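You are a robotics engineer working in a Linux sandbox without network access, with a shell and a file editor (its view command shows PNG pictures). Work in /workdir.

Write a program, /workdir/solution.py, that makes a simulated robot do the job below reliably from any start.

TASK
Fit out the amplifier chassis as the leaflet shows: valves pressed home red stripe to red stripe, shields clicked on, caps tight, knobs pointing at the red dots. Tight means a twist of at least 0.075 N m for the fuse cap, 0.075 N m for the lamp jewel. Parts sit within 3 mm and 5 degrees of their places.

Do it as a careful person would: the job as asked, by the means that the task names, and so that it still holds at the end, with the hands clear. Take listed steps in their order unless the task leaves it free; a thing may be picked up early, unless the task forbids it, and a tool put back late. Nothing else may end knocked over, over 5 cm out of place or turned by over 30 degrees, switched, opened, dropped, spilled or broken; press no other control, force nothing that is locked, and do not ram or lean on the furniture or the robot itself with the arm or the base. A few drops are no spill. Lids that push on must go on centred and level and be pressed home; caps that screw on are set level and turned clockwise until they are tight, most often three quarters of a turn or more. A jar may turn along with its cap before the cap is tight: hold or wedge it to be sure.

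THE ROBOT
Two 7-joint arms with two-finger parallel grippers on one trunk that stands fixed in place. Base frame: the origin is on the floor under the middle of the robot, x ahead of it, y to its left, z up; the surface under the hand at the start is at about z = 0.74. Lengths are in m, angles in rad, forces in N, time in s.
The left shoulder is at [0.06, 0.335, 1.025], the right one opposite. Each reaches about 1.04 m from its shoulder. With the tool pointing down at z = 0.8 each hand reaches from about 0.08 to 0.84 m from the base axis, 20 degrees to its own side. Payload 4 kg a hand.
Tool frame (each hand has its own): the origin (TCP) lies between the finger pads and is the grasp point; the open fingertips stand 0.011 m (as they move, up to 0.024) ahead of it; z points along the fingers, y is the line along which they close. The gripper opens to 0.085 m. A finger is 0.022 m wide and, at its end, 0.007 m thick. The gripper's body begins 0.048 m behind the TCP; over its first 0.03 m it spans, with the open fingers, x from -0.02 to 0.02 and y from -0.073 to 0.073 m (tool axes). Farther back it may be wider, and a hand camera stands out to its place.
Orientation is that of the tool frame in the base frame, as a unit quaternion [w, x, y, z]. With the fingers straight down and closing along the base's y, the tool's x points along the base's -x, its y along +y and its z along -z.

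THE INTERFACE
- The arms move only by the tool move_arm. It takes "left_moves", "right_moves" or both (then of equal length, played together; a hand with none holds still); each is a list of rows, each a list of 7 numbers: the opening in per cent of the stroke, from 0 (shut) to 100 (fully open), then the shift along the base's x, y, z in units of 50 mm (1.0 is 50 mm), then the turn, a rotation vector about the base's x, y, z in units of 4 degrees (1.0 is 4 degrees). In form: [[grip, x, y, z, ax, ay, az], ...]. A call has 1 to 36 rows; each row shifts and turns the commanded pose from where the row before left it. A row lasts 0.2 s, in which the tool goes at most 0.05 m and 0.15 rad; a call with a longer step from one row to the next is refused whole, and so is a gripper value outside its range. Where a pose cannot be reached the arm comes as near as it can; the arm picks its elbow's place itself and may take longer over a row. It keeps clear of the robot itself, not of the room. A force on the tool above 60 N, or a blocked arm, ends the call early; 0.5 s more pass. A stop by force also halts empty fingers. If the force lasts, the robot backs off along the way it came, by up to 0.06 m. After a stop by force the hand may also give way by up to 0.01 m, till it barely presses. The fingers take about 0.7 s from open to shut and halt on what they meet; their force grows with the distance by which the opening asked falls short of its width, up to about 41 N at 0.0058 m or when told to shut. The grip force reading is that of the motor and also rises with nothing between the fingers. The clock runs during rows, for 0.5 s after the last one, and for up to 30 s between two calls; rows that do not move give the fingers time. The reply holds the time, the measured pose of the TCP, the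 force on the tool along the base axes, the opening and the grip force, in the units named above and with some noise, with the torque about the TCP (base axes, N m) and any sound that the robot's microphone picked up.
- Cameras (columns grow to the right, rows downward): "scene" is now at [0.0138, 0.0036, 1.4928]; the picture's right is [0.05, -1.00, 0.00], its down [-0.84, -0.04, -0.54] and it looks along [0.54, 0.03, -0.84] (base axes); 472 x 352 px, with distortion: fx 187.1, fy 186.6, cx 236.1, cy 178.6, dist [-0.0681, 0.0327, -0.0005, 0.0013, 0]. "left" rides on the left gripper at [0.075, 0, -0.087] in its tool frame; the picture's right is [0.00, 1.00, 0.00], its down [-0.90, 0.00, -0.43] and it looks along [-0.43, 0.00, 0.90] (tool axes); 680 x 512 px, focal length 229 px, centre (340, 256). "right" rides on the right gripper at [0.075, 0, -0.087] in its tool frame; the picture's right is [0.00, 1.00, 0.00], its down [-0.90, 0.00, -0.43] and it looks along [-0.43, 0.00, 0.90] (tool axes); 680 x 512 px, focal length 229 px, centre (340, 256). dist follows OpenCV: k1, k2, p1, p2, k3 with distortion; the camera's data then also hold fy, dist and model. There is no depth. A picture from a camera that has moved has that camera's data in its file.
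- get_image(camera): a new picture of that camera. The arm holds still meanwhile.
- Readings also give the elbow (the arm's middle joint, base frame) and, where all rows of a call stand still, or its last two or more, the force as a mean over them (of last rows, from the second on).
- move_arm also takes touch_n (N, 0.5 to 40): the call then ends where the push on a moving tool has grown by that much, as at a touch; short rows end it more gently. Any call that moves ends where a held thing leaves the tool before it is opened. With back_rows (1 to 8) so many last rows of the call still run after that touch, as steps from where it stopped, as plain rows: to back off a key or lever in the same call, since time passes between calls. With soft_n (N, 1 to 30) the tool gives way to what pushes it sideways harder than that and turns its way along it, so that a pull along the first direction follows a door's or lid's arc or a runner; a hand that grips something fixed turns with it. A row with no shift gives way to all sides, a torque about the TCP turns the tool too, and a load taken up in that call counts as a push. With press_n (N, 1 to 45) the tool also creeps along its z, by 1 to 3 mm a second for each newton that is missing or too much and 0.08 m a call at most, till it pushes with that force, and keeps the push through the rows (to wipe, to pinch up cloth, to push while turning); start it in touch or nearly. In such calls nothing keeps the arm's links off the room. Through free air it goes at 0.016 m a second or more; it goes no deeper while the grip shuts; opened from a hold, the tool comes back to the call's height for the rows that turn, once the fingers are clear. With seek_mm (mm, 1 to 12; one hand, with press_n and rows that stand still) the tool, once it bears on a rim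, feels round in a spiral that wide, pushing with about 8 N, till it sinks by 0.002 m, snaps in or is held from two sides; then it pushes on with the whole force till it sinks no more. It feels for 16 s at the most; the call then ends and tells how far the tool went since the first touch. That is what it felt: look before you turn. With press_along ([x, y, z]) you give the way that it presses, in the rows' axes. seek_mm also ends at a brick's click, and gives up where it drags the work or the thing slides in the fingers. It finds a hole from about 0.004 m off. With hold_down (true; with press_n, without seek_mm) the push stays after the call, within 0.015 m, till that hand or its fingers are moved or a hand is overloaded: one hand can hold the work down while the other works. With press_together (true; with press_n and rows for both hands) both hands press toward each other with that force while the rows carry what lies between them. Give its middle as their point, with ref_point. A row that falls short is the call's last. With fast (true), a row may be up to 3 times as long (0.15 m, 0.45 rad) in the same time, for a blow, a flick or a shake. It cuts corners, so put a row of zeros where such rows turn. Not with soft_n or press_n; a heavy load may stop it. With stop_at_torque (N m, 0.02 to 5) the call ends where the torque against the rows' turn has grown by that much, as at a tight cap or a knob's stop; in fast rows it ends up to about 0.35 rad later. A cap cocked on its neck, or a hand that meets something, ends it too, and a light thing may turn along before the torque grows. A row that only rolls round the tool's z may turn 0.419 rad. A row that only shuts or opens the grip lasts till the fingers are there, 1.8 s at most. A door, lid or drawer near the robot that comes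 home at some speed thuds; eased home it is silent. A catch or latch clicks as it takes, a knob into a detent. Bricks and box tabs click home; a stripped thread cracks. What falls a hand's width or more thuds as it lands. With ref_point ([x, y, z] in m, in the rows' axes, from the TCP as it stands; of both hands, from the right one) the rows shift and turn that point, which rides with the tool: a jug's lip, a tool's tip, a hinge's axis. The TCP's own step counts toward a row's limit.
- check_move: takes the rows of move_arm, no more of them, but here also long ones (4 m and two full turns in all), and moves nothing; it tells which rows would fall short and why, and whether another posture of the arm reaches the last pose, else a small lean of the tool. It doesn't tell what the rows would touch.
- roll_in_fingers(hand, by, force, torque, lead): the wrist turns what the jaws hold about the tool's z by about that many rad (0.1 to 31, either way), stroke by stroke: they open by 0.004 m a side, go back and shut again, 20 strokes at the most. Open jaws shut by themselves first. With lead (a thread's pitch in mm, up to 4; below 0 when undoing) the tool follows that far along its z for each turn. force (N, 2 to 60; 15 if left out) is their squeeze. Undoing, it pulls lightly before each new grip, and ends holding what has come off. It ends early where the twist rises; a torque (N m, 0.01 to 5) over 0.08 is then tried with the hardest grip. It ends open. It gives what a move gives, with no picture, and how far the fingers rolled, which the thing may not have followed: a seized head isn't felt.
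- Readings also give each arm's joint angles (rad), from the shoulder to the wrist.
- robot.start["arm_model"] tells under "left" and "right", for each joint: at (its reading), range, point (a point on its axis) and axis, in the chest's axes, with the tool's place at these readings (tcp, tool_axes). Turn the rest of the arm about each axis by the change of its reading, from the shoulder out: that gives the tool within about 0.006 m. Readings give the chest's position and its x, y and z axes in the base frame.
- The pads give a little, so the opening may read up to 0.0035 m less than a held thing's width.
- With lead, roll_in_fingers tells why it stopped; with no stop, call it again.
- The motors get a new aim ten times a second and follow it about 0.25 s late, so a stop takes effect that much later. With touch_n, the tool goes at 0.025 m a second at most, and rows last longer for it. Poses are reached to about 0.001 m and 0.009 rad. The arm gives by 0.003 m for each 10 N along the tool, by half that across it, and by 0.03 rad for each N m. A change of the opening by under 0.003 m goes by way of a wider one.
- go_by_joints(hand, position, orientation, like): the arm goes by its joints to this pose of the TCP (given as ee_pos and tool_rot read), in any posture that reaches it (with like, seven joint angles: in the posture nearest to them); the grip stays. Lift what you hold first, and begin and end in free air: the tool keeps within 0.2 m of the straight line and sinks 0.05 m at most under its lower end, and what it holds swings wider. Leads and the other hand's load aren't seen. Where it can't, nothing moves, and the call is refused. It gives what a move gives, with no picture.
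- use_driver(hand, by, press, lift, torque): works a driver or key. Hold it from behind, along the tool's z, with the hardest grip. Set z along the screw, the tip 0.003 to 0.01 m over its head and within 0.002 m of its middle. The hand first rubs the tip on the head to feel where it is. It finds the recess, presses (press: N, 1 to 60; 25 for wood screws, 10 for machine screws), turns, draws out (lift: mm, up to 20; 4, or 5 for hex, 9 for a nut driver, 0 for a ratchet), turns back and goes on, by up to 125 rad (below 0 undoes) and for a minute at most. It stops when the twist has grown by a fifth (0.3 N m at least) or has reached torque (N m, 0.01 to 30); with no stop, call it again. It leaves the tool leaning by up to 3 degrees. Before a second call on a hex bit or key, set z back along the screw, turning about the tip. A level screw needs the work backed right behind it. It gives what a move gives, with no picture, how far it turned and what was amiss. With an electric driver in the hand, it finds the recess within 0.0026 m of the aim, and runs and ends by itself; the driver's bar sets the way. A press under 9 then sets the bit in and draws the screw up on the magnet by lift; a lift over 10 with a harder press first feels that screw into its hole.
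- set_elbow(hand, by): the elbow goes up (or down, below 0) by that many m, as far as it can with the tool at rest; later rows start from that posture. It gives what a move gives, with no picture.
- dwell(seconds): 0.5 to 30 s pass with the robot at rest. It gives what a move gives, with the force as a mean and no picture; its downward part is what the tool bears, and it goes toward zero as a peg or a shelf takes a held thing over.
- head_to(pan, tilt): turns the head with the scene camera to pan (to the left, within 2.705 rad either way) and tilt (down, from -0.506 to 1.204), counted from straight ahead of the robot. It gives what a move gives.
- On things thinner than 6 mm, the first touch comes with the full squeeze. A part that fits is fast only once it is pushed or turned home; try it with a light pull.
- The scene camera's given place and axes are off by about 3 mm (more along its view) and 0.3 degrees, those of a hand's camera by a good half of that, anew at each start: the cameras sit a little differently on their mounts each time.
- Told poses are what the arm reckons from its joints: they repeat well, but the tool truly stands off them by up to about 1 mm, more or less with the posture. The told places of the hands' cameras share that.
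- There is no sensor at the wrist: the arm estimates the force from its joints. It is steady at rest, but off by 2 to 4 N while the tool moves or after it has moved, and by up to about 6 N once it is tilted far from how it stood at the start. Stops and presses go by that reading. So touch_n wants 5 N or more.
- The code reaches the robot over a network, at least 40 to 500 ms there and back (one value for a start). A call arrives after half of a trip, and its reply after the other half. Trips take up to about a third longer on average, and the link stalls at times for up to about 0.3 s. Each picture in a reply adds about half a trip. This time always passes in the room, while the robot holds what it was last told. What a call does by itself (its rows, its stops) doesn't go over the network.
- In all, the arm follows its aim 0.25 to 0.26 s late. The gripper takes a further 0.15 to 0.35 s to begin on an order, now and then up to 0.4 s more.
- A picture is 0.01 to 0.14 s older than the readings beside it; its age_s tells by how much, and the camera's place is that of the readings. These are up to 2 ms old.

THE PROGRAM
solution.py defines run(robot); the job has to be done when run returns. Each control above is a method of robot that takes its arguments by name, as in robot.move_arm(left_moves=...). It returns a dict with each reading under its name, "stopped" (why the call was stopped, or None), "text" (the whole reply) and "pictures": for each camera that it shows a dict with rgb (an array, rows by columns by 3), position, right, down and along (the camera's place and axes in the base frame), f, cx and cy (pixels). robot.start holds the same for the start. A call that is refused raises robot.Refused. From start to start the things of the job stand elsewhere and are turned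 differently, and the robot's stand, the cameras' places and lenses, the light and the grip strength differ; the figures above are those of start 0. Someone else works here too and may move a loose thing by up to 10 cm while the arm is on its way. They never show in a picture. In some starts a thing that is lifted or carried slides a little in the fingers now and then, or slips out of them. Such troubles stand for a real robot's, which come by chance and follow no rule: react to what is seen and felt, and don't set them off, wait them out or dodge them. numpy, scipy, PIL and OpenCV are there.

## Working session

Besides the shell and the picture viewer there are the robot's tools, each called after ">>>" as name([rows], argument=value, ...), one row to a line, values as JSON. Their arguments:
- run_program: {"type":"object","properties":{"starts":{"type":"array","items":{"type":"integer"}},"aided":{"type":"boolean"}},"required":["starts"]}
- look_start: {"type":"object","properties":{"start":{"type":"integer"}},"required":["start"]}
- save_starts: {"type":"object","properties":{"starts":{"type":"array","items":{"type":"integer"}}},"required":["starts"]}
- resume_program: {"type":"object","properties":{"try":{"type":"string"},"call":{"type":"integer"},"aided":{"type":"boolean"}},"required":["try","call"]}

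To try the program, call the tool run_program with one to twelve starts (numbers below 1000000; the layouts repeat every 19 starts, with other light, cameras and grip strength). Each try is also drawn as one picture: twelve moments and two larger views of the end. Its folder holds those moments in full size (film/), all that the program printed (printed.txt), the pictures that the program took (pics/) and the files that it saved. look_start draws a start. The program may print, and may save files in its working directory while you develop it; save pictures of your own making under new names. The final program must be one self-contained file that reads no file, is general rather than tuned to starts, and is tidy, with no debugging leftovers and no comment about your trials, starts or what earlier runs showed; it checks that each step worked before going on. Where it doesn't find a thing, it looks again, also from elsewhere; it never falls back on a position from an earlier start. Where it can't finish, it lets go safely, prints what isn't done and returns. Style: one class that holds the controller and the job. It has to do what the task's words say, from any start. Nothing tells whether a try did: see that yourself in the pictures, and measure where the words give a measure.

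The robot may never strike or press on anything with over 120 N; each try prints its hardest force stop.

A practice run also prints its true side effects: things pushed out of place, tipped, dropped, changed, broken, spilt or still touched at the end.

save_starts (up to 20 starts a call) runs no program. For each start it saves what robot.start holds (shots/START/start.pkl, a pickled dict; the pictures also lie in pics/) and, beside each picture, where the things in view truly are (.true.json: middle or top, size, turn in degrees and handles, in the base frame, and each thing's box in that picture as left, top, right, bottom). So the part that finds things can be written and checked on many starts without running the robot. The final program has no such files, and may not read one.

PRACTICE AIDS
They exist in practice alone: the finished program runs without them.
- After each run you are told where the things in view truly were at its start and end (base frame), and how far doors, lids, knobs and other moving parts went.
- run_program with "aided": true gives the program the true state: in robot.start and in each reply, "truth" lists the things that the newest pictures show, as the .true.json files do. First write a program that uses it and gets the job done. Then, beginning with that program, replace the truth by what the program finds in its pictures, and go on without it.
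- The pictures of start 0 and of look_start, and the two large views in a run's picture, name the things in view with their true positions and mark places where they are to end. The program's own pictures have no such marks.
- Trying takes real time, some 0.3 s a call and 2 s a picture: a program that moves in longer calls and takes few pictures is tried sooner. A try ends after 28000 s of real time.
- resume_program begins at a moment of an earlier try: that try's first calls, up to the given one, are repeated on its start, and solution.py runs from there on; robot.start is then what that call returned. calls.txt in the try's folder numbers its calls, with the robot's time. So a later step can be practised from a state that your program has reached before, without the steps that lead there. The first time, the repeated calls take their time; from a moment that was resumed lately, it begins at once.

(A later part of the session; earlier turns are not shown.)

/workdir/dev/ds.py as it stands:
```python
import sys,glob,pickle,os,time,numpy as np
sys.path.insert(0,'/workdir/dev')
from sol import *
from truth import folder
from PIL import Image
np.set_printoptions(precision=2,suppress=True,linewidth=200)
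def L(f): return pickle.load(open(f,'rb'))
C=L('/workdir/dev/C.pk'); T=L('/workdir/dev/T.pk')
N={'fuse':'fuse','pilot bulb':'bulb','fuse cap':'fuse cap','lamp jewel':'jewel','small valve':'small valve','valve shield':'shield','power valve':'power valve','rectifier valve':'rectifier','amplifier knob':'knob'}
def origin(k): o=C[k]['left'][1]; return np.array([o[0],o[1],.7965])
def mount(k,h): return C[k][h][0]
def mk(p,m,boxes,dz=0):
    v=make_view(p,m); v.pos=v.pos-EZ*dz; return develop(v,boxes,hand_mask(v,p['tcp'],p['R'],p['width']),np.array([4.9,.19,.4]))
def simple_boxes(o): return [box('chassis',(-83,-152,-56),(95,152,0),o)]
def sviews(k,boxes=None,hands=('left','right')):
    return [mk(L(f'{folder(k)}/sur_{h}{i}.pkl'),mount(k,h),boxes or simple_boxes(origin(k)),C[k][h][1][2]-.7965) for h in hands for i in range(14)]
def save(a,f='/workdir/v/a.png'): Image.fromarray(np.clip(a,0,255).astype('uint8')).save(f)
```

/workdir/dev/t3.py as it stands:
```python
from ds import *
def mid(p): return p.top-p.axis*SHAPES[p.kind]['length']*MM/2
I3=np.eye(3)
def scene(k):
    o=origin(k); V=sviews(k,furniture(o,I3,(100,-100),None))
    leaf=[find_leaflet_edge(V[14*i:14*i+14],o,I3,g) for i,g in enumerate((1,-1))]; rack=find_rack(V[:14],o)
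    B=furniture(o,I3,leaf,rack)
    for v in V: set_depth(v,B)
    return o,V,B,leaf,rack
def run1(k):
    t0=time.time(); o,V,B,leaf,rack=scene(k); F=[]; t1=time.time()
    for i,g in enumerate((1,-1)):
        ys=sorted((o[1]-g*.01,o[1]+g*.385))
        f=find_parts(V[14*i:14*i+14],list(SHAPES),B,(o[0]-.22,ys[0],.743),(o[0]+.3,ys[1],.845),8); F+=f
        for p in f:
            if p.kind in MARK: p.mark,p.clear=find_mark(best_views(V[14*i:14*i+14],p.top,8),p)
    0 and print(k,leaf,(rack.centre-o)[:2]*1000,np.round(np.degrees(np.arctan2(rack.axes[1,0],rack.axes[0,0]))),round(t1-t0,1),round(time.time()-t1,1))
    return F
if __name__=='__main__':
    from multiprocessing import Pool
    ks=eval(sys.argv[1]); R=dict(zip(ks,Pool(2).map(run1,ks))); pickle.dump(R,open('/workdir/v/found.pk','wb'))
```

```bash
cd /workdir; cat dev/t7.py; cat dev/tail.py
```

```text
"""planning-only dry run on the stored layouts"""
from ds import *
import t3
class Fake:
    class Refused(Exception): pass
    def __init__(s,k):
        s.start=L(f'/workdir/shots/{k}/start.pkl'); s.r=dict(s.start); s.r['left_joint angles']=s.r['right_joint angles']=[0,.3,0,1,0,1,0]; s.t=0; s.notes=[]
    def check_move(s,**k): return {'text':'every row is in reach'}
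    def go_by_joints(s,hand,position,orientation,like):
        r=s.r=dict(s.r); r[hand+'_ee_pos']=np.array(position); r[hand+'_tool_rot']=np.array(orientation); s.notes.append('JOINTS'); return r
    def move_arm(s,left_moves=None,right_moves=None,**k):
        h,rows=('left',left_moves) if left_moves else ('right',right_moves); r=s.r=dict(s.r)
        for row in rows:
            assert np.linalg.norm(row[1:4])<=1 and np.linalg.norm(row[4:])*4<8.59,row
            w,x,y,z=r[h+'_tool_rot']; q=(Rotation.from_rotvec(np.array(row[4:])*4,degrees=True)*Rotation.from_quat([x,y,z,w])).as_quat()
            r[h+'_tool_rot']=q[[3,0,1,2]]; r[h+'_ee_pos']=np.array(r[h+'_ee_pos'])+np.array(row[1:4])*.05; r[h+'_gripper_width']=row[0]*.00085 or .02
        s.t+=.2*len(rows)+.8; r['stopped']=None; r['text']=''; return r
def prep(k):
    o,V,B,leaf,rack=t3.scene(k); F=[]
    f=ChassisFitter(Fake(k)); f.leaflet,f.rack=leaf,rack; f.lay_out(o,np.eye(3))
    for i,g in enumerate((1,-1)):
        low=o[:2]+[-.22,min(-g*.01,g*.4)]; f.remember(V[14*i:14*i+14],low,low+[.51,.41],8)
    pickle.dump((o,leaf,rack,f.loose,f.clutter),open(f'/workdir/v/lay{k}.pk','wb'))
def load(k):
    o,leaf,rack,loose,cl=L(f'/workdir/v/lay{k}.pk'); f=ChassisFitter(Fake(k)); f.leaflet,f.rack=leaf,rack; f.lay_out(o,np.eye(3)); f.loose=loose; f.clutter=cl; f.surveys=1
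    tv=f.travel
    def travel(h,g):
        a=f.aim[h].copy()
        try: tv(h,g)
        except Mishap:
            f.robot.notes.append(f'noway {h} {np.round(np.r_[(a[:3]-o)*1000,a[3:]])}->{np.round(np.r_[(g[:3]-o)*1000,g[3:]])}')
            pickle.dump(dict(hand=h,start=a,goal=g,things=f.things(h),haze=f.haze(),held=f.held[h],width=f.width(h),o=o),open(f'/workdir/v/nw{k}_{len(f.robot.notes)}.pk','wb')); raise
    f.travel=travel
    f.snap=lambda h:None; f.check_loads=lambda s:None
    return f
def dry(k):
    f=load(k); f.read=f.robot.r; out=[]; t0=time.process_time()
    def take(plan):
        f.make_room(plan.hand); f.set_opening(plan.hand,open_width(plan.part.kind)); g=stance(plan.pos,plan.axes); f.travel(plan.hand,drawn_back(g)); f.slide(plan.hand,g); f.note_hold(plan.hand,plan.part,plan.grip)
    for kind,*_ in STEPS:
        s=''
        for it in range(14):
            try:
                h=f.holder()
                if h:
                    held=f.held[h]; f.make_room(h)
                    plan=min(f.plan_sequels(h,held,None if held.mark is None else held.mark[None],f.scenery(),f.free_spots(None),tried=held.failed),key=lambda p:p.cost[0]); held.failed.append(plan.way)
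                    if plan.way=='insert':
                        seat=f.seat_stance(h,plan.site,plan.axes[0]); f.travel(h,seat+(plan.site.way+.012)*UP); f.slide(h,seat); plan.site.part=Record(kind=kind,top=plan.site.top,axis=EZ,mark=plan.site.mark); plan.site.done=True; f.let_go(h,kind); f.look_at(h,plan.site.part,2)
                    elif plan.way=='pass':
                        g,p=f.plan_meeting(h); f.travel(h,g); le=stance(p.pos,p.axes)[3:5]; f.look_at(p.hand,p.part,3,[le,le/2,(0,0)])
                        if p.part.mark is None and kind in MARK: p.part.mark=across(p.part.axis)[0]
                        p=f.plan_grip([p.hand],[p.part],f.other_hand(p.hand)); take(p); f.let_go(h,kind); s+=f'[pass {np.round(g[3:5])} {p.grip.slant} {p.way} {p.cost:.1f}]'
                    else:
                        f.set_down(h,stance(plan.pos[0],plan.axes[0])); s+=f'[{plan.way}]'
                        if f.loose[-1].mark is None and kind in MARK: f.loose[-1].mark=across(f.loose[-1].axis)[0]
                elif f.open_sites(kind):
                    parts=sorted([p for p in f.loose if p.kind==kind and trust(p)>.7],key=lambda p:-trust(p))[:len(f.open_sites(kind))]
                    if not parts: s+=' NOPART'; break
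                    t=time.process_time(); plan=f.plan_grip(SIDE,parts,blind=True); t=time.process_time()-t
                    if not plan: s+=f' NOPLAN({t:.0f}s)'; f.loose=[p for p in f.loose if p is not parts[0]]; break
                    if plan.cost>2 or plan.grip.slant or t>1: s+=f' {plan.hand[0]}{plan.grip.slant} {plan.way} {plan.cost:.1f} ({t:.0f}s)'
                    f.look_at(plan.hand,plan.part,3); take(plan); f.loose=[p for p in f.loose if p is not plan.part]; f.slide(plan.hand,f.aim[plan.hand]+.03*UP)
                else: break
            except Mishap as e: s+=f' !{e}'
        f.held=dict.fromkeys(SIDE)
        if s: out.append(kind+':'+s)
    return f'{k} cpu {time.process_time()-t0:.0f} sim {f.robot.t:.0f} '+' | '.join(out)+''.join('\n      '+n for n in f.robot.notes[:6])
if __name__=='__main__':
    from multiprocessing import Pool
    for r in Pool(2).imap(eval(sys.argv[1]),eval(sys.argv[2])):
        if r: print(r,flush=True)


# ---------------------------------------------------------------- dev only
import pickle, time, traceback, resource, builtins
np.set_printoptions(precision=1, suppress=True, linewidth=250)
TN = {'fuse': 'fuse', 'pilot bulb': 'bulb', 'fuse cap': 'fuse cap', 'lamp jewel': 'jewel', 'small valve': 'small valve', 'valve shield': 'shield',
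      'power valve': 'power valve', 'rectifier valve': 'rectifier', 'amplifier knob': 'knob'}
DEV = Record(f=None, job=None, truth=[], n=0, t0=time.time(), call=0)


def log(*a):
    print0(f"{DEV.job.read['clock'] if DEV.job else 0:.0f}#{DEV.call}", *[f'{x:.2f}' if isinstance(x, (float, np.floating)) else x for x in a], file=DEV.f)


print0 = builtins.print


def print(*a):
    log('!!', *a)
    if 'fitted' in a[0] or 'not done' in a[0]:
        print0(*a)


def rel(p):
    return np.round((p - DEV.job.origin) * 1000).astype(int)


def vs(part):
    """part against the latest truth"""
    m = middle_of(part)
    s = f'{part.kind}@{rel(m)} tilt {angle(part.axis, EZ):.0f}' + (f' tr {trust(part):.2f}' if hasattr(part, 'score') else '')
    if part.kind in MARK:
        s += ' mark ' + ('None' if part.mark is None else f'{bearing(part.mark):.1f}')
    for truth in DEV.truth[::-1]:
        T = [t for t in truth if TN.get(t['name']) == part.kind and np.linalg.norm(t['centre'] - m) < 0.02]
        if T:
            t = min(T, key=lambda t: np.linalg.norm(t['centre'] - m))
            s += f" |err {(m - t['centre']) * 1000} ttilt {t['tilt']}"
            if part.kind in MARK and part.mark is not None and t['tilt'] < 8:
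                s += f" merr {wrap(bearing(part.mark) - t['yaw'] - (90 if part.kind == 'knob' else -90)):.1f}"
            break
    return s


def keep(name, **data):
    pickle.dump(data, open(f'{name}_{DEV.call}.pk', 'wb'))


def state():
    j = DEV.job
    return {k: v for k, v in vars(j).items() if k not in ('robot', 'read', 'floor')} | {'read': {k: v for k, v in j.read.items() if k not in ('pictures', 'arm_model')}}


class Proxy:
    def __init__(s, r):
        s.r, s.start, s.Refused = r, r.start, r.Refused

    def __getattr__(s, name):
        def call(**k):
            try:
                reply = getattr(s.r, name)(**k)
            except s.Refused as e:
                log('REFUSED', name, e)
                raise
            DEV.call += 1
            if name == 'get_image':
                DEV.truth = (DEV.truth + [reply.get('truth') or []])[-3:]
                h = k['camera']
                if h in SIDE:
                    j = DEV.job
                    pickle.dump(dict(reply['pictures'][h], hand=h, pose=j.pose(h), width=j.width(h), mount=j.mount[h], offset=j.offset[h], truth=reply.get('truth'),
                                     other=j.other_hand(h), bench=j.bench_colour[h], held=j.held[h]), open(f'p{DEV.call}.pkl', 'wb'))
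            elif name == 'check_move':
                if 'every row' not in reply['text']:
                    log('  check', reply['text'][:330])
            else:
                extra = [l for l in reply['text'].split('\n') if not l.startswith(('left_', 'right_', 'chest', 'head', 'clock', 'stopped')) and 'allow a turn' not in l and l]
                stop = reply['stopped'] or ''
                if extra or stop and 'as much as was asked' not in stop:
                    log('  >', name, {a: b for a, b in k.items() if 'moves' not in a and a not in ('press_along', 'hand')}, stop[:200], extra)
            return reply
        return call


def run(robot):
    DEV.f = open('log.txt', 'w', buffering=1)
    DEV.job = ChassisFitter(Proxy(robot))
    try:
        DEV.job.run()
    except Exception:
        log(traceback.format_exc())
        print0('CRASH')
    log('END cpu', time.process_time(), 'real', time.time() - DEV.t0, 'MB', resource.getrusage(0).ru_maxrss // 1024)
```

```bash
cd /workdir; cat src/b_see.py
```

```text
# ---------------------------------------------------------------- pictures

def make_view(picture, mount=np.zeros(6)):
    """A picture with its camera; mount is the camera's correction (shift, turn) in its own axes."""
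    axes = Rotation.from_matrix(np.stack([picture[k] for k in ('right', 'down', 'along')], 1)).as_matrix()
    return Record(rgb=picture['rgb'], pos=picture['position'] + axes @ mount[:3],
                  axes=axes @ Rotation.from_rotvec(mount[3:]).as_matrix(), dist=picture.get('dist'),
                  f=np.array([picture['f'], picture.get('fy', picture['f'])]),
                  c=np.array([picture['cx'], picture['cy']]) - 0.5)


def project(view, points):
    p = (points - view.pos) @ view.axes
    q = p[..., :2] / np.maximum(p[..., 2:], 1e-3)
    if view.dist is not None:
        k1, k2, p1, p2, k3 = view.dist
        x, y = q[..., 0], q[..., 1]
        r = x * x + y * y
        g = 1 + r * (k1 + r * (k2 + r * k3))
        q = np.stack([x * g + 2 * p1 * x * y + p2 * (r + 2 * x * x), y * g + p1 * (r + 2 * y * y) + 2 * p2 * x * y], -1)
    return q * view.f + view.c


def lookup(image, pixels):
    """The image's values at these pixels (rows x columns x 2); zero outside it."""
    return cv2.remap(image, np.ascontiguousarray(pixels, np.float32), None, cv2.INTER_LINEAR)


def blur(image, sigma):
    return cv2.GaussianBlur(image, (0, 0), sigma)


def set_depth(view, boxes):
    """Note for each pixel how far (mm) it can see among these boxes; returns where it looks at the bench."""
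    rows, columns = view.rgb.shape[:2]
    u, v = np.meshgrid(np.arange(0.5, columns, 2), np.arange(0.5, rows, 2))
    rays = np.stack([(u - view.c[0]) / view.f[0], (v - view.c[1]) / view.f[1], np.ones_like(u)], -1) @ view.axes.T
    rays = rays.astype(np.float32)
    floor = np.minimum((BENCH_Z - view.pos[2]) / np.minimum(rays[..., 2], -1e-6), 2).astype(np.float32)
    depth = floor.copy()
    for b in boxes:
        ahead = (corners(b) - view.pos) @ view.axes[:, 2]
        if ahead.max() < 0:
            continue
        window = np.s_[:, :]
        if ahead.min() > 0.01:
            outline = np.maximum(project(view, corners(b)) / 2, 0).astype(int)
            (u0, v0), (u1, v1) = outline.min(0), outline.max(0) + 2
            window = np.s_[v0:v1, u0:u1]
        start, near, far = (view.pos - b.centre) @ b.axes, 0, 9
        for k in range(3):
            step = 1 / (rays[window] @ b.axes[:, k].astype(np.float32) + 1e-9)
            middle, half = -float(start[k]) * step, float(b.half[k]) * abs(step)
            near, far = np.maximum(near, middle - half), np.minimum(far, middle + half)
        depth[window] = np.where(near < far, np.minimum(depth[window], near), depth[window])
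    view.depth = (cv2.resize(depth, (columns, rows)) * 1000 * ~view.hidden).astype(np.uint16)
    return (cv2.resize(np.uint8((depth == floor) & (floor < 0.6)), (columns, rows)) > 0) & ~view.hidden


def hand_mask(view, tcp, axes, width):
    mask = np.zeros(view.rgb.shape[:2], np.uint8)
    for b in hand_boxes(width):
        if b.name in ('palm', 'finger', 'link'):
            outline = np.clip(project(view, tcp + corners(b) @ axes.T), -5000, 5000).astype(np.int32)
            cv2.fillConvexPoly(mask, cv2.convexHull(outline), 1)
    return cv2.dilate(mask, np.ones((5, 5), np.uint8)) > 0


def develop(view, boxes, hidden, bench_colour):
    """Add the maps that the part finder reads; colours are taken relative to the bench's."""
    view.hidden = hidden
    bench = set_depth(view, boxes)
    light = np.log(blur(view.rgb.astype(np.float32), 0.6) + 8)
    colour = light @ np.array([[1 / 3, 1, 0], [1 / 3, -1, 1], [1 / 3, 0, -1]], np.float32)
    wood = colour[bench & (colour[..., 2] > 0.25) & (colour[..., 1] > 0.08)][::7]
    view.bench_colour = np.median(wood, 0) if len(wood) > 500 else bench_colour
    colour -= view.bench_colour
    level = np.exp(colour[..., 0] / 2)
    busy = blur(np.minimum(abs(level - blur(level, 2)), 0.12), 1.5)
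    view.colour = np.clip(np.dstack([colour * [50, 100, 100] + 128, busy * 2000]) + 0.5, 0, 255).astype(np.uint8)
    shade = np.dstack([2 * level, 1.2 * colour[..., 1] * level, 1.2 * colour[..., 2] * level])
    maps = []
    for sigma, floor in ((0.6, 0.02), (2.0, 0.01)):
        gy, gx = np.gradient(blur(shade, sigma), axis=(0, 1))
        xx, yy, xy = (gx * gx).sum(2), (gy * gy).sum(2), (gx * gy).sum(2)
        strength = np.sqrt(xx + yy) + 1e-6
        scale = 60 / strength / (blur(strength, 1.5 + sigma) + floor)
        maps += [(xx - yy) * scale, 2 * xy * scale]
    view.edges = np.clip(np.dstack(maps) + 128.5, 0, 255).astype(np.uint8)
    return view


def channels(colour):
    """Brightness, red against green, green against blue (log ratios to the bench's) and local contrast."""
    c = colour.astype(np.float32)
    return (c[..., 0] - 128) / 50, (c[..., 1] - 128) / 100, (c[..., 2] - 128) / 100, c[..., 3] / 2000


def likeness(colour, ranges):
    """How well the colours fit a material, from 0 to 1."""
    levels = channels(np.arange(256)[:, None].repeat(4, 1))
    fit = 1
    for k, (level, (low, high), soft) in enumerate(zip(levels, ranges, (0.2, 0.05, 0.06, 0.015))):
        fit = fit * np.exp(-((level - np.clip(level, low, high)) / soft) ** 2)[colour[..., k]]
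    return fit


# ---------------------------------------------------------------- the parts

def shape(length, sides=(), rims=(), dome=None, bands=(), faces=()):
    """Probe points of a turned part, in mm from its foot, for its outline and for its materials.

    A point's five numbers go with (top, axis, toward the camera, sideways, up the picture). Its six weights go
    with (always, seen from the side, from above, from below, top rim in sight, foot rim in sight).
    """
    points, tangents, weights = [], [], []
    for s0, s1, r0, r1 in sides:
        n = int(np.clip((s1 - s0) / 4, 2, 8))
        for t, y in product((np.arange(n) + 0.5) / n, (-1, 1)):
            points.append((s0 + t * (s1 - s0), 0, y * (r0 + t * (r1 - r0)), 0))
            tangents.append((s1 - s0, 0, y * (r1 - r0), 0))
            weights.append(np.array([0, 1, 0, 0, 0, 0]) * (s1 - s0) / n)
    for s, r, facing in rims:
        n = 16 if r > 6 else 8
        for phi in (np.arange(n) + 0.5) * 2 * np.pi / n:
            x, y = np.cos(phi), np.sin(phi)
            if x > 0 or facing:
                points.append((s, r * x, r * y, 0))
                tangents.append((0, -y, x, 0))
                weight = [0, 1, facing > 0, facing < 0, 0, 0] if x > 0 else [0, 0, 0, 0, facing > 0, facing < 0]
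                weights.append(np.array(weight) * 5 * r / n)
    patches = []
    if dome:
        s, r, height, material = dome
        for phi in (np.arange(10) + 0.5) * np.pi / 10:
            y, z = np.cos(phi), np.sin(phi)
            points.append((s, 0, r * y, r * z))
            tangents.append((0, 0, -z, y))
            weights.append(np.array([1, 0, 0, 0, 0, 0]) * np.pi * r / 10)
        spots = [(s + 0.6 * height, 0, 0.6 * r * y, 0) for y in (-1, 0, 1)]
        spots += [(s + 0.3 * height, 0.5 * r, 0.4 * r * y, 0) for y in (-1, 1)]
        spots += [(s, 0, 0.3 * r * y, 0.7 * r) for y in (-1, 1)]
        patches.append((material, spots, [0.6, 0, 0.4, -0.6, 0, 0]))
    for s0, s1, r, material in bands:
        spots = [(s0 + t * (s1 - s0), r * np.cos(phi), r * np.sin(phi), 0)
                 for t in (0.2, 0.5, 0.8) for phi in (-0.7, 0, 0.7)]
        patches.append((material, spots, [0, 1, 0, 0, 0, 0]))
    for s, r, material in faces:
        spots = [(s, r * np.cos(phi), r * np.sin(phi), 0) for phi in np.arange(8) * np.pi / 4]
        patches.append((material, spots, [0, 0, s > 0, s == 0, 0, 0]))

    def table(rows, first):
        rows = (np.array(rows, float) - [first * length, 0, 0, 0]) * MM
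        return np.column_stack([np.full(len(rows), first), rows]).astype(np.float32)

    return Record(points=table(points, 1), tangents=table(tangents, 0), weights=np.array(weights, np.float32),
                  patches=[(m, table(spots, 1), np.array(w, np.float32)) for m, spots, w in patches],
                  squash=dome[2] / dome[1] if dome else 1)


# Ranges of brightness, red/green, green/blue and local contrast.
MATERIALS = {
    'mirror': ((-0.6, 0.9), (-0.2, -0.08), (-0.4, -0.2), (0.04, 1)),
    'plate': ((-0.9, -0.25), (-0.18, -0.08), (-0.32, -0.2), (0, 1)),
    'black': ((-3, -0.8), (-0.2, 0.06), (-0.36, 0.1), (0, 1)),
    'red': ((-1, 0), (0.5, 1.3), (-0.4, 0.1), (0, 1)),
    'brown': ((-1.3, -0.3), (0.18, 0.55), (-0.2, 0.12), (0, 1)),
    'brass': ((-1, 0.3), (0.03, 0.35), (0.25, 1.3), (0, 1)),
    'white': ((0.1, 1), (-0.2, -0.1), (-0.42, -0.2), (0, 1)),
    'cream': ((0.15, 0.9), (-0.14, -0.08), (-0.19, -0.11), (0, 1)),
    'pale': ((-0.5, 0.9), (-0.18, -0.05), (-0.3, -0.08), (0, 1)),
    'bench': ((-1.2, 0.6), (-0.04, 0.06), (-0.07, 0.12), (0, 0.03)),
    'rack': ((-1.2, -0.4), (-0.2, -0.13), (-0.37, -0.25), (0, 1)),
    'grey': ((-0.5, 0.9), (-0.19, -0.11), (-0.35, -0.2), (0, 1)),
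}
SHAPES = {
    'fuse': dict(length=32, sides=[(0, 32, 3.2, 3.2)], rims=[(32, 3.1, 1), (25.6, 3.2, 0), (6.4, 3.2, 0), (0, 3.1, -1)],
                 bands=[(7, 25, 3, 'grey')], faces=[(32, 1.3, 'white')]),
    'bulb': dict(length=27, sides=[(0, 12, 4.5, 4.5), (13, 23, 4.7, 5.1)], rims=[(12.3, 4.4, 0), (0.3, 4.3, -1)],
                 dome=(23, 4.9, 4.5, 'white'), bands=[(1, 11, 4.5, 'brass'), (14, 23, 5, 'pale')]),
    'fuse cap': dict(length=18, sides=[(1, 17, 8.8, 8.8)], rims=[(17.8, 8.2, 1), (0.8, 8.5, -1)],
                     bands=[(1, 17, 9, 'black')], faces=[(18, 5, 'black'), (0, 6, 'black')]),
    'jewel': dict(length=22, sides=[(0, 9, 10.3, 10.3), (11, 16, 8, 8)], rims=[(11, 7.8, 0), (0, 10, -1)],
                  dome=(15, 8.2, 7.5, 'red'), bands=[(11, 17, 8, 'red')]),
    'knob': dict(length=17, sides=[(3, 17, 10.1, 9)], rims=[(17, 9, 1), (0, 10.8, -1)],
                 bands=[(2, 16, 9.5, 'pale')], faces=[(17, 5, 'cream'), (0, 7, 'cream')]),
    'shield': dict(length=67, sides=[(0, 64, 14, 14)], rims=[(66.6, 13.1, 1), (66.6, 5.6, 1), (0, 14, -1)],
                   bands=[(5, 62, 14, 'pale')], faces=[(67, 9.7, 'grey'), (67, 3, 'black')]),
    'small valve': dict(length=58, sides=[(9, 45, 10.7, 10.7), (19, 37, 7.3, 7.3)],
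                        rims=[(45.8, 10.3, 0), (18.5, 7.5, 0), (10, 10.3, -1)],
                        dome=(46, 10.3, 8.5, 'mirror'), bands=[(19, 37, 7, 'plate')]),
    'power valve': dict(length=82, sides=[(14, 34, 15.6, 15.6), (35, 69, 14.5, 14.5)],
                        rims=[(69.5, 14.5, 0), (34, 15, 0), (14, 15.6, -1)],
                        dome=(71, 14.5, 12.5, 'mirror'), bands=[(15, 33, 15.5, 'black'), (48, 66, 9, 'plate')]),
    'rectifier': dict(length=96, sides=[(14, 34, 15.6, 15.6), (40, 85, 18, 18)],
                      rims=[(85.5, 17.9, 0), (34, 15.5, 0), (14, 15.6, -1)],
                      dome=(86, 17.9, 11.5, 'mirror'), bands=[(15, 33, 15.5, 'brown'), (48, 79, 11, 'plate')]),
    'thumb nut': dict(length=10, sides=[(1, 9, 8.8, 8.8)], rims=[(9.5, 8.4, 1), (0.5, 8.5, -1)],
                      bands=[(1, 9, 9, 'black')], faces=[(10, 6, 'black')]),
}
# The score of a clear sighting.
CLEAR = {'fuse': 1.55, 'bulb': 1.4, 'fuse cap': 1.55, 'jewel': 1.4, 'knob': 1.55, 'shield': 1.5, 'small valve': 1.12,
         'power valve': 1.2, 'rectifier': 1.0, 'thumb nut': 1.55}
# Points (height over the foot, radius, slope of the surface in degrees) of the red stripe or the knob's pointer.
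MARK = {'small valve': [(s, 10.7, 0) for s in range(12, 46, 4)] + [(48, 10.2, 20), (50.5, 9, 35), (52.5, 7.2, 50), (54, 5, 65)],
        'power valve': [(s, 15.6, 0) for s in range(17, 33, 3)] + [(73, 14.2, 15), (76, 13.2, 30), (79, 11, 45), (81, 8.5, 60)],
        'rectifier': [(s, 15.6, 0) for s in range(17, 33, 3)] + [(88, 17.5, 20), (91, 15.8, 40), (93.5, 13, 55), (95, 10, 70)],
        'knob': [(17, r, 90) for r in np.arange(1.2, 8.5, 0.8)]}
# How far above the bench (mm) the foot of a part is when it stands in its hole of the rack.
IN_RACK = {'fuse': 4, 'bulb': 8, 'small valve': 13, 'power valve': 6, 'rectifier': 6}
# What draws the eye to each kind: material, size (mm) and depths under the top (mm) at which it may show.
CUES = {
    'fuse': [('white', 3, (0, 10, 16))],
    'bulb': [('white', 4, (4,)), ('brass', 4, (21,))],
    'fuse cap': [('black', 8, (7,))],
    'thumb nut': [('black', 8, (4,))],
    'jewel': [('red', 7, (6,))],
    'knob': [('cream', 8, (1, 8, 16))],
    'shield': [('black', 5, (0,)), ('grey', 12, (2, 18, 34, 50))],
    'small valve': [('mirror', 9, (9,)), ('plate', 8, (28,))],
    'power valve': [('mirror', 12, (9,)), ('black', 13, (58,))],
    'rectifier': [('mirror', 12, (9,)), ('brown', 13, (71,))],
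}
MODELS = {name: shape(**spec) for name, spec in SHAPES.items()}


def rate(views, kind, tops, axes, coarse=False):
    """How well the outline, and how well the materials, of a part in these poses fit the views."""
    model = MODELS[kind]
    pos, rot = np.array([v.pos for v in views]), np.array([v.axes for v in views])
    top, axis = (tops - pos[:, None]) @ rot, axes @ rot
    eye = -unit(top)
    cos = np.sum(eye * axis, -1, keepdims=True)
    sin = np.sqrt(np.maximum(1 - cos * cos, 0))
    toward = unit(eye - cos * axis)
    upward = (sin * axis - cos * toward) * np.hypot(model.squash * sin, cos)
    basis = np.stack([top, axis, toward, np.cross(axis, toward), upward], 2).astype(np.float32)
    aspect = np.concatenate([np.ones_like(cos), sin, np.maximum(cos, 0), np.maximum(-cos, 0),
                             ramp(cos, -0.1, 0.1), ramp(-cos, -0.1, 0.1)], -1).astype(np.float32)

    def read(table, layer):
        p = table @ basis
        q = p[..., :2] / np.maximum(p[..., 2:], 1e-3)
        pixels = [np.float32(v.f) * k + np.float32(v.c) for v, k in zip(views, q)]
        depth = np.array([lookup(v.depth, k) for v, k in zip(views, pixels)])
        values = np.array([lookup(getattr(v, layer), k) for v, k in zip(views, pixels)])
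        return q, values, (depth > p[..., 2] * 1000 - 4) & (p[..., 2] > 0.03)

    q, e, seen = read(model.points, 'edges')
    e = e[..., 2 * coarse:2 * coarse + 2] - np.float32(128)
    t = model.tangents @ basis
    tx, ty = t[..., 0] - q[..., 0] * t[..., 2], t[..., 1] - q[..., 1] * t[..., 2]
    edge = (e[..., 0] * (ty * ty - tx * tx) - e[..., 1] * 2 * tx * ty) / (tx * tx + ty * ty + 1e-20) / 60
    weight = aspect @ model.weights.T
    weight /= weight.sum(-1, keepdims=True)
    outline = (edge * weight * seen).sum((0, 2)) / ((weight * seen).sum((0, 2)) + 0.3)
    total, amount = 0, 0.3
    for material, table, weight in model.patches:
        _, colour, seen = read(table, 'colour')
        weight = seen * np.maximum(aspect @ weight, 0)[..., None] / len(table)
        total = total + (likeness(colour, MATERIALS[material]) * weight).sum((0, 2))
        amount = amount + weight.sum((0, 2))
    return outline, total / amount


def length_of(kind):
    return SHAPES[kind]['length'] * MM


def radius_of(kind):
    return max(side[2] for side in SHAPES[kind]['sides']) * MM


def middle_of(part):
    return part.top - part.axis * length_of(part.kind) / 2


def lowest(kind, tops, axes):
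    spec = SHAPES[kind]
    rings = [(s, r) for s0, s1, r0, r1 in spec['sides'] for s, r in ((s0, r0), (s1, r1))] + [(0, 4), (spec['length'], 2)]
    s, radius = np.array(rings).T * MM
    up = axes[..., 2:]
    return (tops[..., 2:] + (s - length_of(kind)) * up - radius * np.sqrt(np.maximum(1 - up * up, 0))).min(-1)


def balls(kind, tops, axes):
    """Centres and radius of a row of balls that fills the part."""
    length = length_of(kind)
    radius = min(radius_of(kind), length / 2)
    depths = np.linspace(radius, length - SHAPES[kind]['sides'][0][0] * MM / 2 - radius, int(1.5 * length / radius))
    return tops[..., None, :] - depths[:, None] * axes[..., None, :], radius


def merit(views, kind, tops, axes, solids, coarse=False):
    """The fit to the views; where solids are given, less a penalty for being sunk into them or afloat."""
    outline, material = rate(views, kind, tops, axes, coarse)
    score = outline + 0.5 * material
    if solids is None:
        return score
    gaps = [lowest(kind, tops, axes) - BENCH_Z]
    centres, radius = balls(kind, tops, axes)
    for b in solids:
        gap = box_gap(b, centres).min(-1) - radius
        gaps.append(np.where(axes[:, 2] > 0.999, np.maximum(gap, 0), gap) if b.name == 'rack' and kind in IN_RACK else gap)
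    gaps = np.array(gaps)
    return score - 60 * np.maximum(-0.002 - gaps, 0).sum(0) - 25 * np.maximum(gaps.min(0) - 0.005, 0)


def polish(views, kind, middle, axis, solids, freedom, steps=(3, 1.5, 0.8, 0.4, 0.2)):
    """Move a part to where it fits the views best.

    It may 'slide' level, 'sidle' across the first view, 'shift' any way, 'swivel' as it lies, or go 'free'.
    """
    half = length_of(kind) / 2
    if solids is not None:
        solids = [b for b in solids if box_gap(b, middle) < half + 0.03]
    for step in steps:
        for _ in range(6):
            u, v = across(axis)
            sideways = unit(np.cross(axis, middle - views[0].pos))
            shifts = {'slide': (EX, EY), 'sidle': (sideways,), 'swivel': (u, axis)}.get(freedom, (u, v, axis))
            tilts = {'swivel': (u,), 'free': (u, v)}.get(freedom, ())
            lever = step * MM / 2 / max(half, 0.012)
            moves = [(np.zeros(3), axis)] + [(s * step * MM * d, axis) for d in shifts for s in (-1, 1)]
            moves += [(s * lever * half * end * d, unit(axis + s * lever * d)) for d in tilts for s in (-1, 1) for end in (-1, 1)]
            middles, axes = middle + np.array([m[0] for m in moves]), np.array([m[1] for m in moves])
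            score = merit(views, kind, middles + half * axes, axes, solids, coarse=step > 2)
            best = score.argmax()
            middle, axis = middles[best], axes[best]
            if best == 0:
                break
    return Record(kind=kind, top=middle + half * axis, axis=axis, score=score[best], mark=None)


def settle(views, part, solids):
    """Fit the part as leaning freely, and as standing or lying on what is under it, which is likelier."""
    kind, half = part.kind, length_of(part.kind) / 2
    free = polish(views, kind, middle_of(part), part.axis, solids, 'free')
    middle, rests = middle_of(free), []
    levels = [BENCH_Z] + [b.centre[2] + b.half[2] for b in solids
                          if b.axes[2, 2] > 0.99 and box_gap(b, np.array([*middle[:2], b.centre[2]])) < 0.003]
    if free.axis[2] > 0.75:
        if kind in IN_RACK and any(b.name == 'rack' and box_gap(b, free.top - 1.8 * half * EZ) < 0.01 for b in solids):
            levels.append(BENCH_Z + IN_RACK[kind] * MM)
        rests += [([*free.top[:2], z + half], EZ, 'slide', 0.1) for z in levels]
    if free.axis[2] < -0.75:
        rests += [([*middle[:2], z + half], axis, 'slide', bonus) for z in levels for axis, bonus in ((-EZ, 0.05), (EZ, 0.1))]
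    if abs(free.axis[2]) < 0.6:
        rests += [([*middle[:2], z + radius_of(kind)], unit(free.axis * [1, 1, 0]), 'swivel', 0.08) for z in levels]
    fits, stubby = [free], half < 0.012
    for start, axis, freedom, bonus in rests:
        if abs(start[2] - middle[2]) < 0.008:
            fits.append(polish(views, kind, np.array(start), axis, solids, freedom))
            fits[-1].score += bonus
    free.score -= 0.12 * stubby
    return max(fits, key=lambda p: p.score)


def best_views(views, point, count):
    """The nearest views that show the point."""
    shown = [v for v in views
             if lookup(v.depth, project(v, point[None, None]))[0, 0] * MM > (point - v.pos) @ v.axes[:, 2] - 0.01 > 0]
    return sorted(shown, key=lambda v: np.linalg.norm(v.pos - point))[:count]


def shares(views, materials, low, high, step):
    """For each cell (z, x, y) of a grid and each material: the share of the views that show it there."""
    xs, ys, zs = (np.arange(a, b + step / 2, step, dtype=np.float32) for a, b in zip(low, high))
    total = np.zeros((len(zs), len(xs), len(ys), len(materials)), np.float32)
    amount = np.full(total.shape[:3], 0.5, np.float32)
    for v in views:
        maps = np.dstack([cv2.convertScaleAbs(blur(likeness(v.colour, MATERIALS[m]), 1), alpha=255) for m in materials])
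        rot, f, c = np.float32(v.axes), np.float32(v.f), np.float32(v.c)
        flat = xs[:, None, None] * rot[0] + ys[:, None] * rot[1] - np.float32(v.pos @ v.axes)
        for k, z in enumerate(zs):
            p = flat + z * rot[2]
            pixels = p[..., :2] / np.maximum(p[..., 2:], 1e-3) * f + c
            weight = (lookup(v.depth, pixels) > p[..., 2] * 1000 - 3) * ramp(p[..., 2], 0.45, 0.25) * (p[..., 2] > 0.04)
            total[k] += lookup(maps, pixels).reshape(total.shape[1:]) * weight[..., None]
            amount[k] += weight
    total /= 255 * amount[..., None]
    return total, amount


def cue_points(views, cues, solids, low, high, count):
    """For each (material, size): the free places between low and high where the views agree on such a blob."""
    step = 0.003
    materials = sorted({m for m, _ in cues})
    share, _ = shares(views, materials, low, high, step)
    found = {}
    for material, size in cues:
        sigma = size * MM / step
        blob = np.array([blur(s, 0.5 * sigma) - 0.8 * blur(s, 1.4 * sigma) for s in share[..., materials.index(material)]])
        k, i, j = np.nonzero((blob > 0.06) & (blob == maximum_filter(blob, (5, 2 * int(sigma) + 1, 2 * int(sigma) + 1))))
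        points = (low + np.column_stack([i, j, k]) * step)[np.argsort(-blob[k, i, j])]
        for b in solids:
            points = points[box_gap(b, points) > (0.002 if b.name != 'rack' else -0.002)]
        found[material, size] = points[:count]
    return found


DIRECTIONS = np.array([EZ, -EZ] + [turn(EZ, a) @ turn(EY, tilt) @ EZ
                                   for tilt, n in ((20, 8), (40, 14), (65, 20), (90, 24)) for a in np.arange(n) * 360 / n])


def find_parts(views, kinds, solids, low, high, count=12):
    """The poses of these kinds that the views support between low and high."""
    cues = cue_points(views, {c[:2] for kind in kinds for c in CUES[kind]}, solids, np.array(low), high, 2 * count)
    found = []
    for kind in kinds:
        guesses = []
        for material, size, depths in CUES[kind]:
            axes = np.tile(DIRECTIONS, (len(depths), 1))
            for point in cues[material, size]:
                near = best_views(views, point, 7)
                tops = point + axes * np.repeat(depths, len(DIRECTIONS))[:, None] * MM
                sunk = np.maximum(BENCH_Z - lowest(kind, tops, axes), 0)
                tops[:, 2] += sunk
                able = np.flatnonzero(sunk < 0.012)
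                if len(near) < 2 or not len(able):
                    continue
                score = merit(near[:5], kind, tops[able], axes[able], [b for b in solids if box_gap(b, point) < 0.1], True)
                for group in (abs(axes[able, 2]) > 0.99, abs(axes[able, 2]) < 0.99):
                    k = np.where(group, score, -9).argmax()
                    if group[k] and score[k] > 0.3:
                        guesses.append((score[k], near, Record(kind=kind, top=tops[able[k]], axis=axes[able[k]])))
        fits = []
        for _, near, guess in sorted(guesses, key=lambda g: -g[0])[:2 * count]:
            fit = polish(near, kind, middle_of(guess), guess.axis, solids, 'free' if abs(guess.axis[2]) < 0.99 else 'shift', (3, 1.5))
            fits.append((fit, near))
        kept = []
        for fit, near in sorted(fits, key=lambda f: -f[0].score):
            if len(kept) < count and fit.score > 0.5 and not any(
                    np.linalg.norm(fit.top - p.top) < 0.006 and angle(fit.axis, p.axis) < 25 for p in kept):
                kept.append(settle(near, fit, solids))
        found += kept
    return found


def strongest(parts):
    """The parts that no more trusted one overlaps."""
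    kept = []
    for part in sorted(parts, key=lambda p: -trust(p)):
        if not any(overlap(part, other) for other in kept):
            kept.append(part)
    return kept


def trust(part):
    return part.score / CLEAR[part.kind]


def overlap(a, b):
    (p, r), (q, s) = balls(a.kind, a.top, a.axis), balls(b.kind, b.top, b.axis)
    return np.linalg.norm(p[:, None] - q, axis=-1).min() < max(0.75 * (r + s), max(r, s))


def read_mark(view, part, radial, offsets):
    """How strongly the mark's points show, and how well they can be seen, if it lay in these directions (columns)."""
    s, r, slope = np.array(MARK[part.kind], float).T[:, :, None, None]
    points = part.top + (s * MM - length_of(part.kind)) * part.axis + r * MM * radial + offsets
    normals = np.cos(np.radians(slope)) * radial + np.sin(np.radians(slope)) * part.axis
    pixels, depth = project(view, points), (points - view.pos) @ view.axes[:, 2]
    level, red, _, _ = channels(lookup(view.colour, pixels))
    weight = ramp(np.sum(unit(view.pos - points) * normals, -1), 0.1, 0.6) * (0.15 / np.maximum(depth, 0.1)) ** 2
    return -level if part.kind == 'knob' else 2 * red, weight * (lookup(view.depth, pixels) * MM > depth - 0.004)


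def spot_mark(views, part):
    """The rough direction from the part's axis to its stripe or pointer; None where none shows."""
    u, v = across(part.axis)
    phi = np.radians(np.arange(360))[:, None]
    radial = np.cos(phi) * u + np.sin(phi) * v
    total, amount = np.zeros(360), np.full(360, 1.0)
    for view in views:
        value, weight = read_mark(view, part, radial, 0)
        weight *= np.array(MARK[part.kind])[:, 1:2] > 3.5
        ring = cv2.blur(np.tile(value, 3), (7, 1))
        ridge = ring[:, 360:720] - np.maximum(ring[:, 340:700], ring[:, 380:740])
        total += (np.clip(ridge, 0, 1.5) * weight).sum(0)
        amount += weight.sum(0)
    profile = np.convolve(np.tile(total / amount, 3), np.hanning(15) / 7, 'same')[360:720]
    return radial[profile.argmax()] if profile.max() > (0.1 if part.kind == 'knob' else 0.2) else None


def trace_mark(view, part, mark):
    """By how many degrees one view shows the mark to lie off this direction, and the weight (1/degrees^2) of that."""
    side, offsets = np.cross(part.axis, mark), np.linspace(-3.5, 3.5, 29)
    value, weight = read_mark(view, part, mark, offsets[:, None] * MM * side)
    ridge = value - np.maximum(value[:, :4].min(1), value[:, -4:].min(1))[:, None]
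    height = ridge[:, 4:-4].max(1)
    share = np.maximum(ridge - 0.5 * height[:, None], 1e-9) ** 2 * (abs(offsets) < 3.1)
    aside = share @ offsets / share.sum(1)
    weight = weight[:, 6:-6].min(1) * ramp(height, 0.1, 0.5) / (0.12 if part.kind == 'knob' else 0.25) ** 2
    askew = unit(np.cross(part.axis, view.pos - middle_of(part))) @ mark
    shift = 2 if part.kind == 'knob' else np.hypot(0.15, 1.2 * askew)
    terms = np.column_stack([np.radians(np.array(MARK[part.kind])[:, 1]), np.ones(len(aside))])
    trusted = weight
    for _ in range(3):
        spread = np.linalg.inv(terms.T * trusted @ terms + np.diag([1e-3, shift ** -2]))
        fit = spread @ (terms.T * trusted @ aside)
        trusted = weight / (1 + ((aside - terms @ fit) / 0.4) ** 2)
    return fit[0], 1 / spread[0, 0]


def refine_mark(sights, mark):
    """The mark's direction from these (view, part as it shows there), and how far off (degrees) that may be."""
    for _ in range(2):
        turns, weights = np.array([trace_mark(view, part, mark) for view, part in sights]).T
        mark = turn(sights[0][1].axis, turns @ weights / weights.sum()) @ mark
    return mark, weights.sum() ** -0.5


def find_mark(views, part):
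    """The direction from the part's axis to its stripe or pointer (None if none shows), and how far off that may be."""
    mark = spot_mark(views, part) if part.kind in MARK and views else None
    if mark is None:
        return None, np.inf
    sights = [(view, polish([view], part.kind, middle_of(part), part.axis, None, 'sidle', (0.25, 0.1))) for view in views]
    return refine_mark(sights, mark)
```

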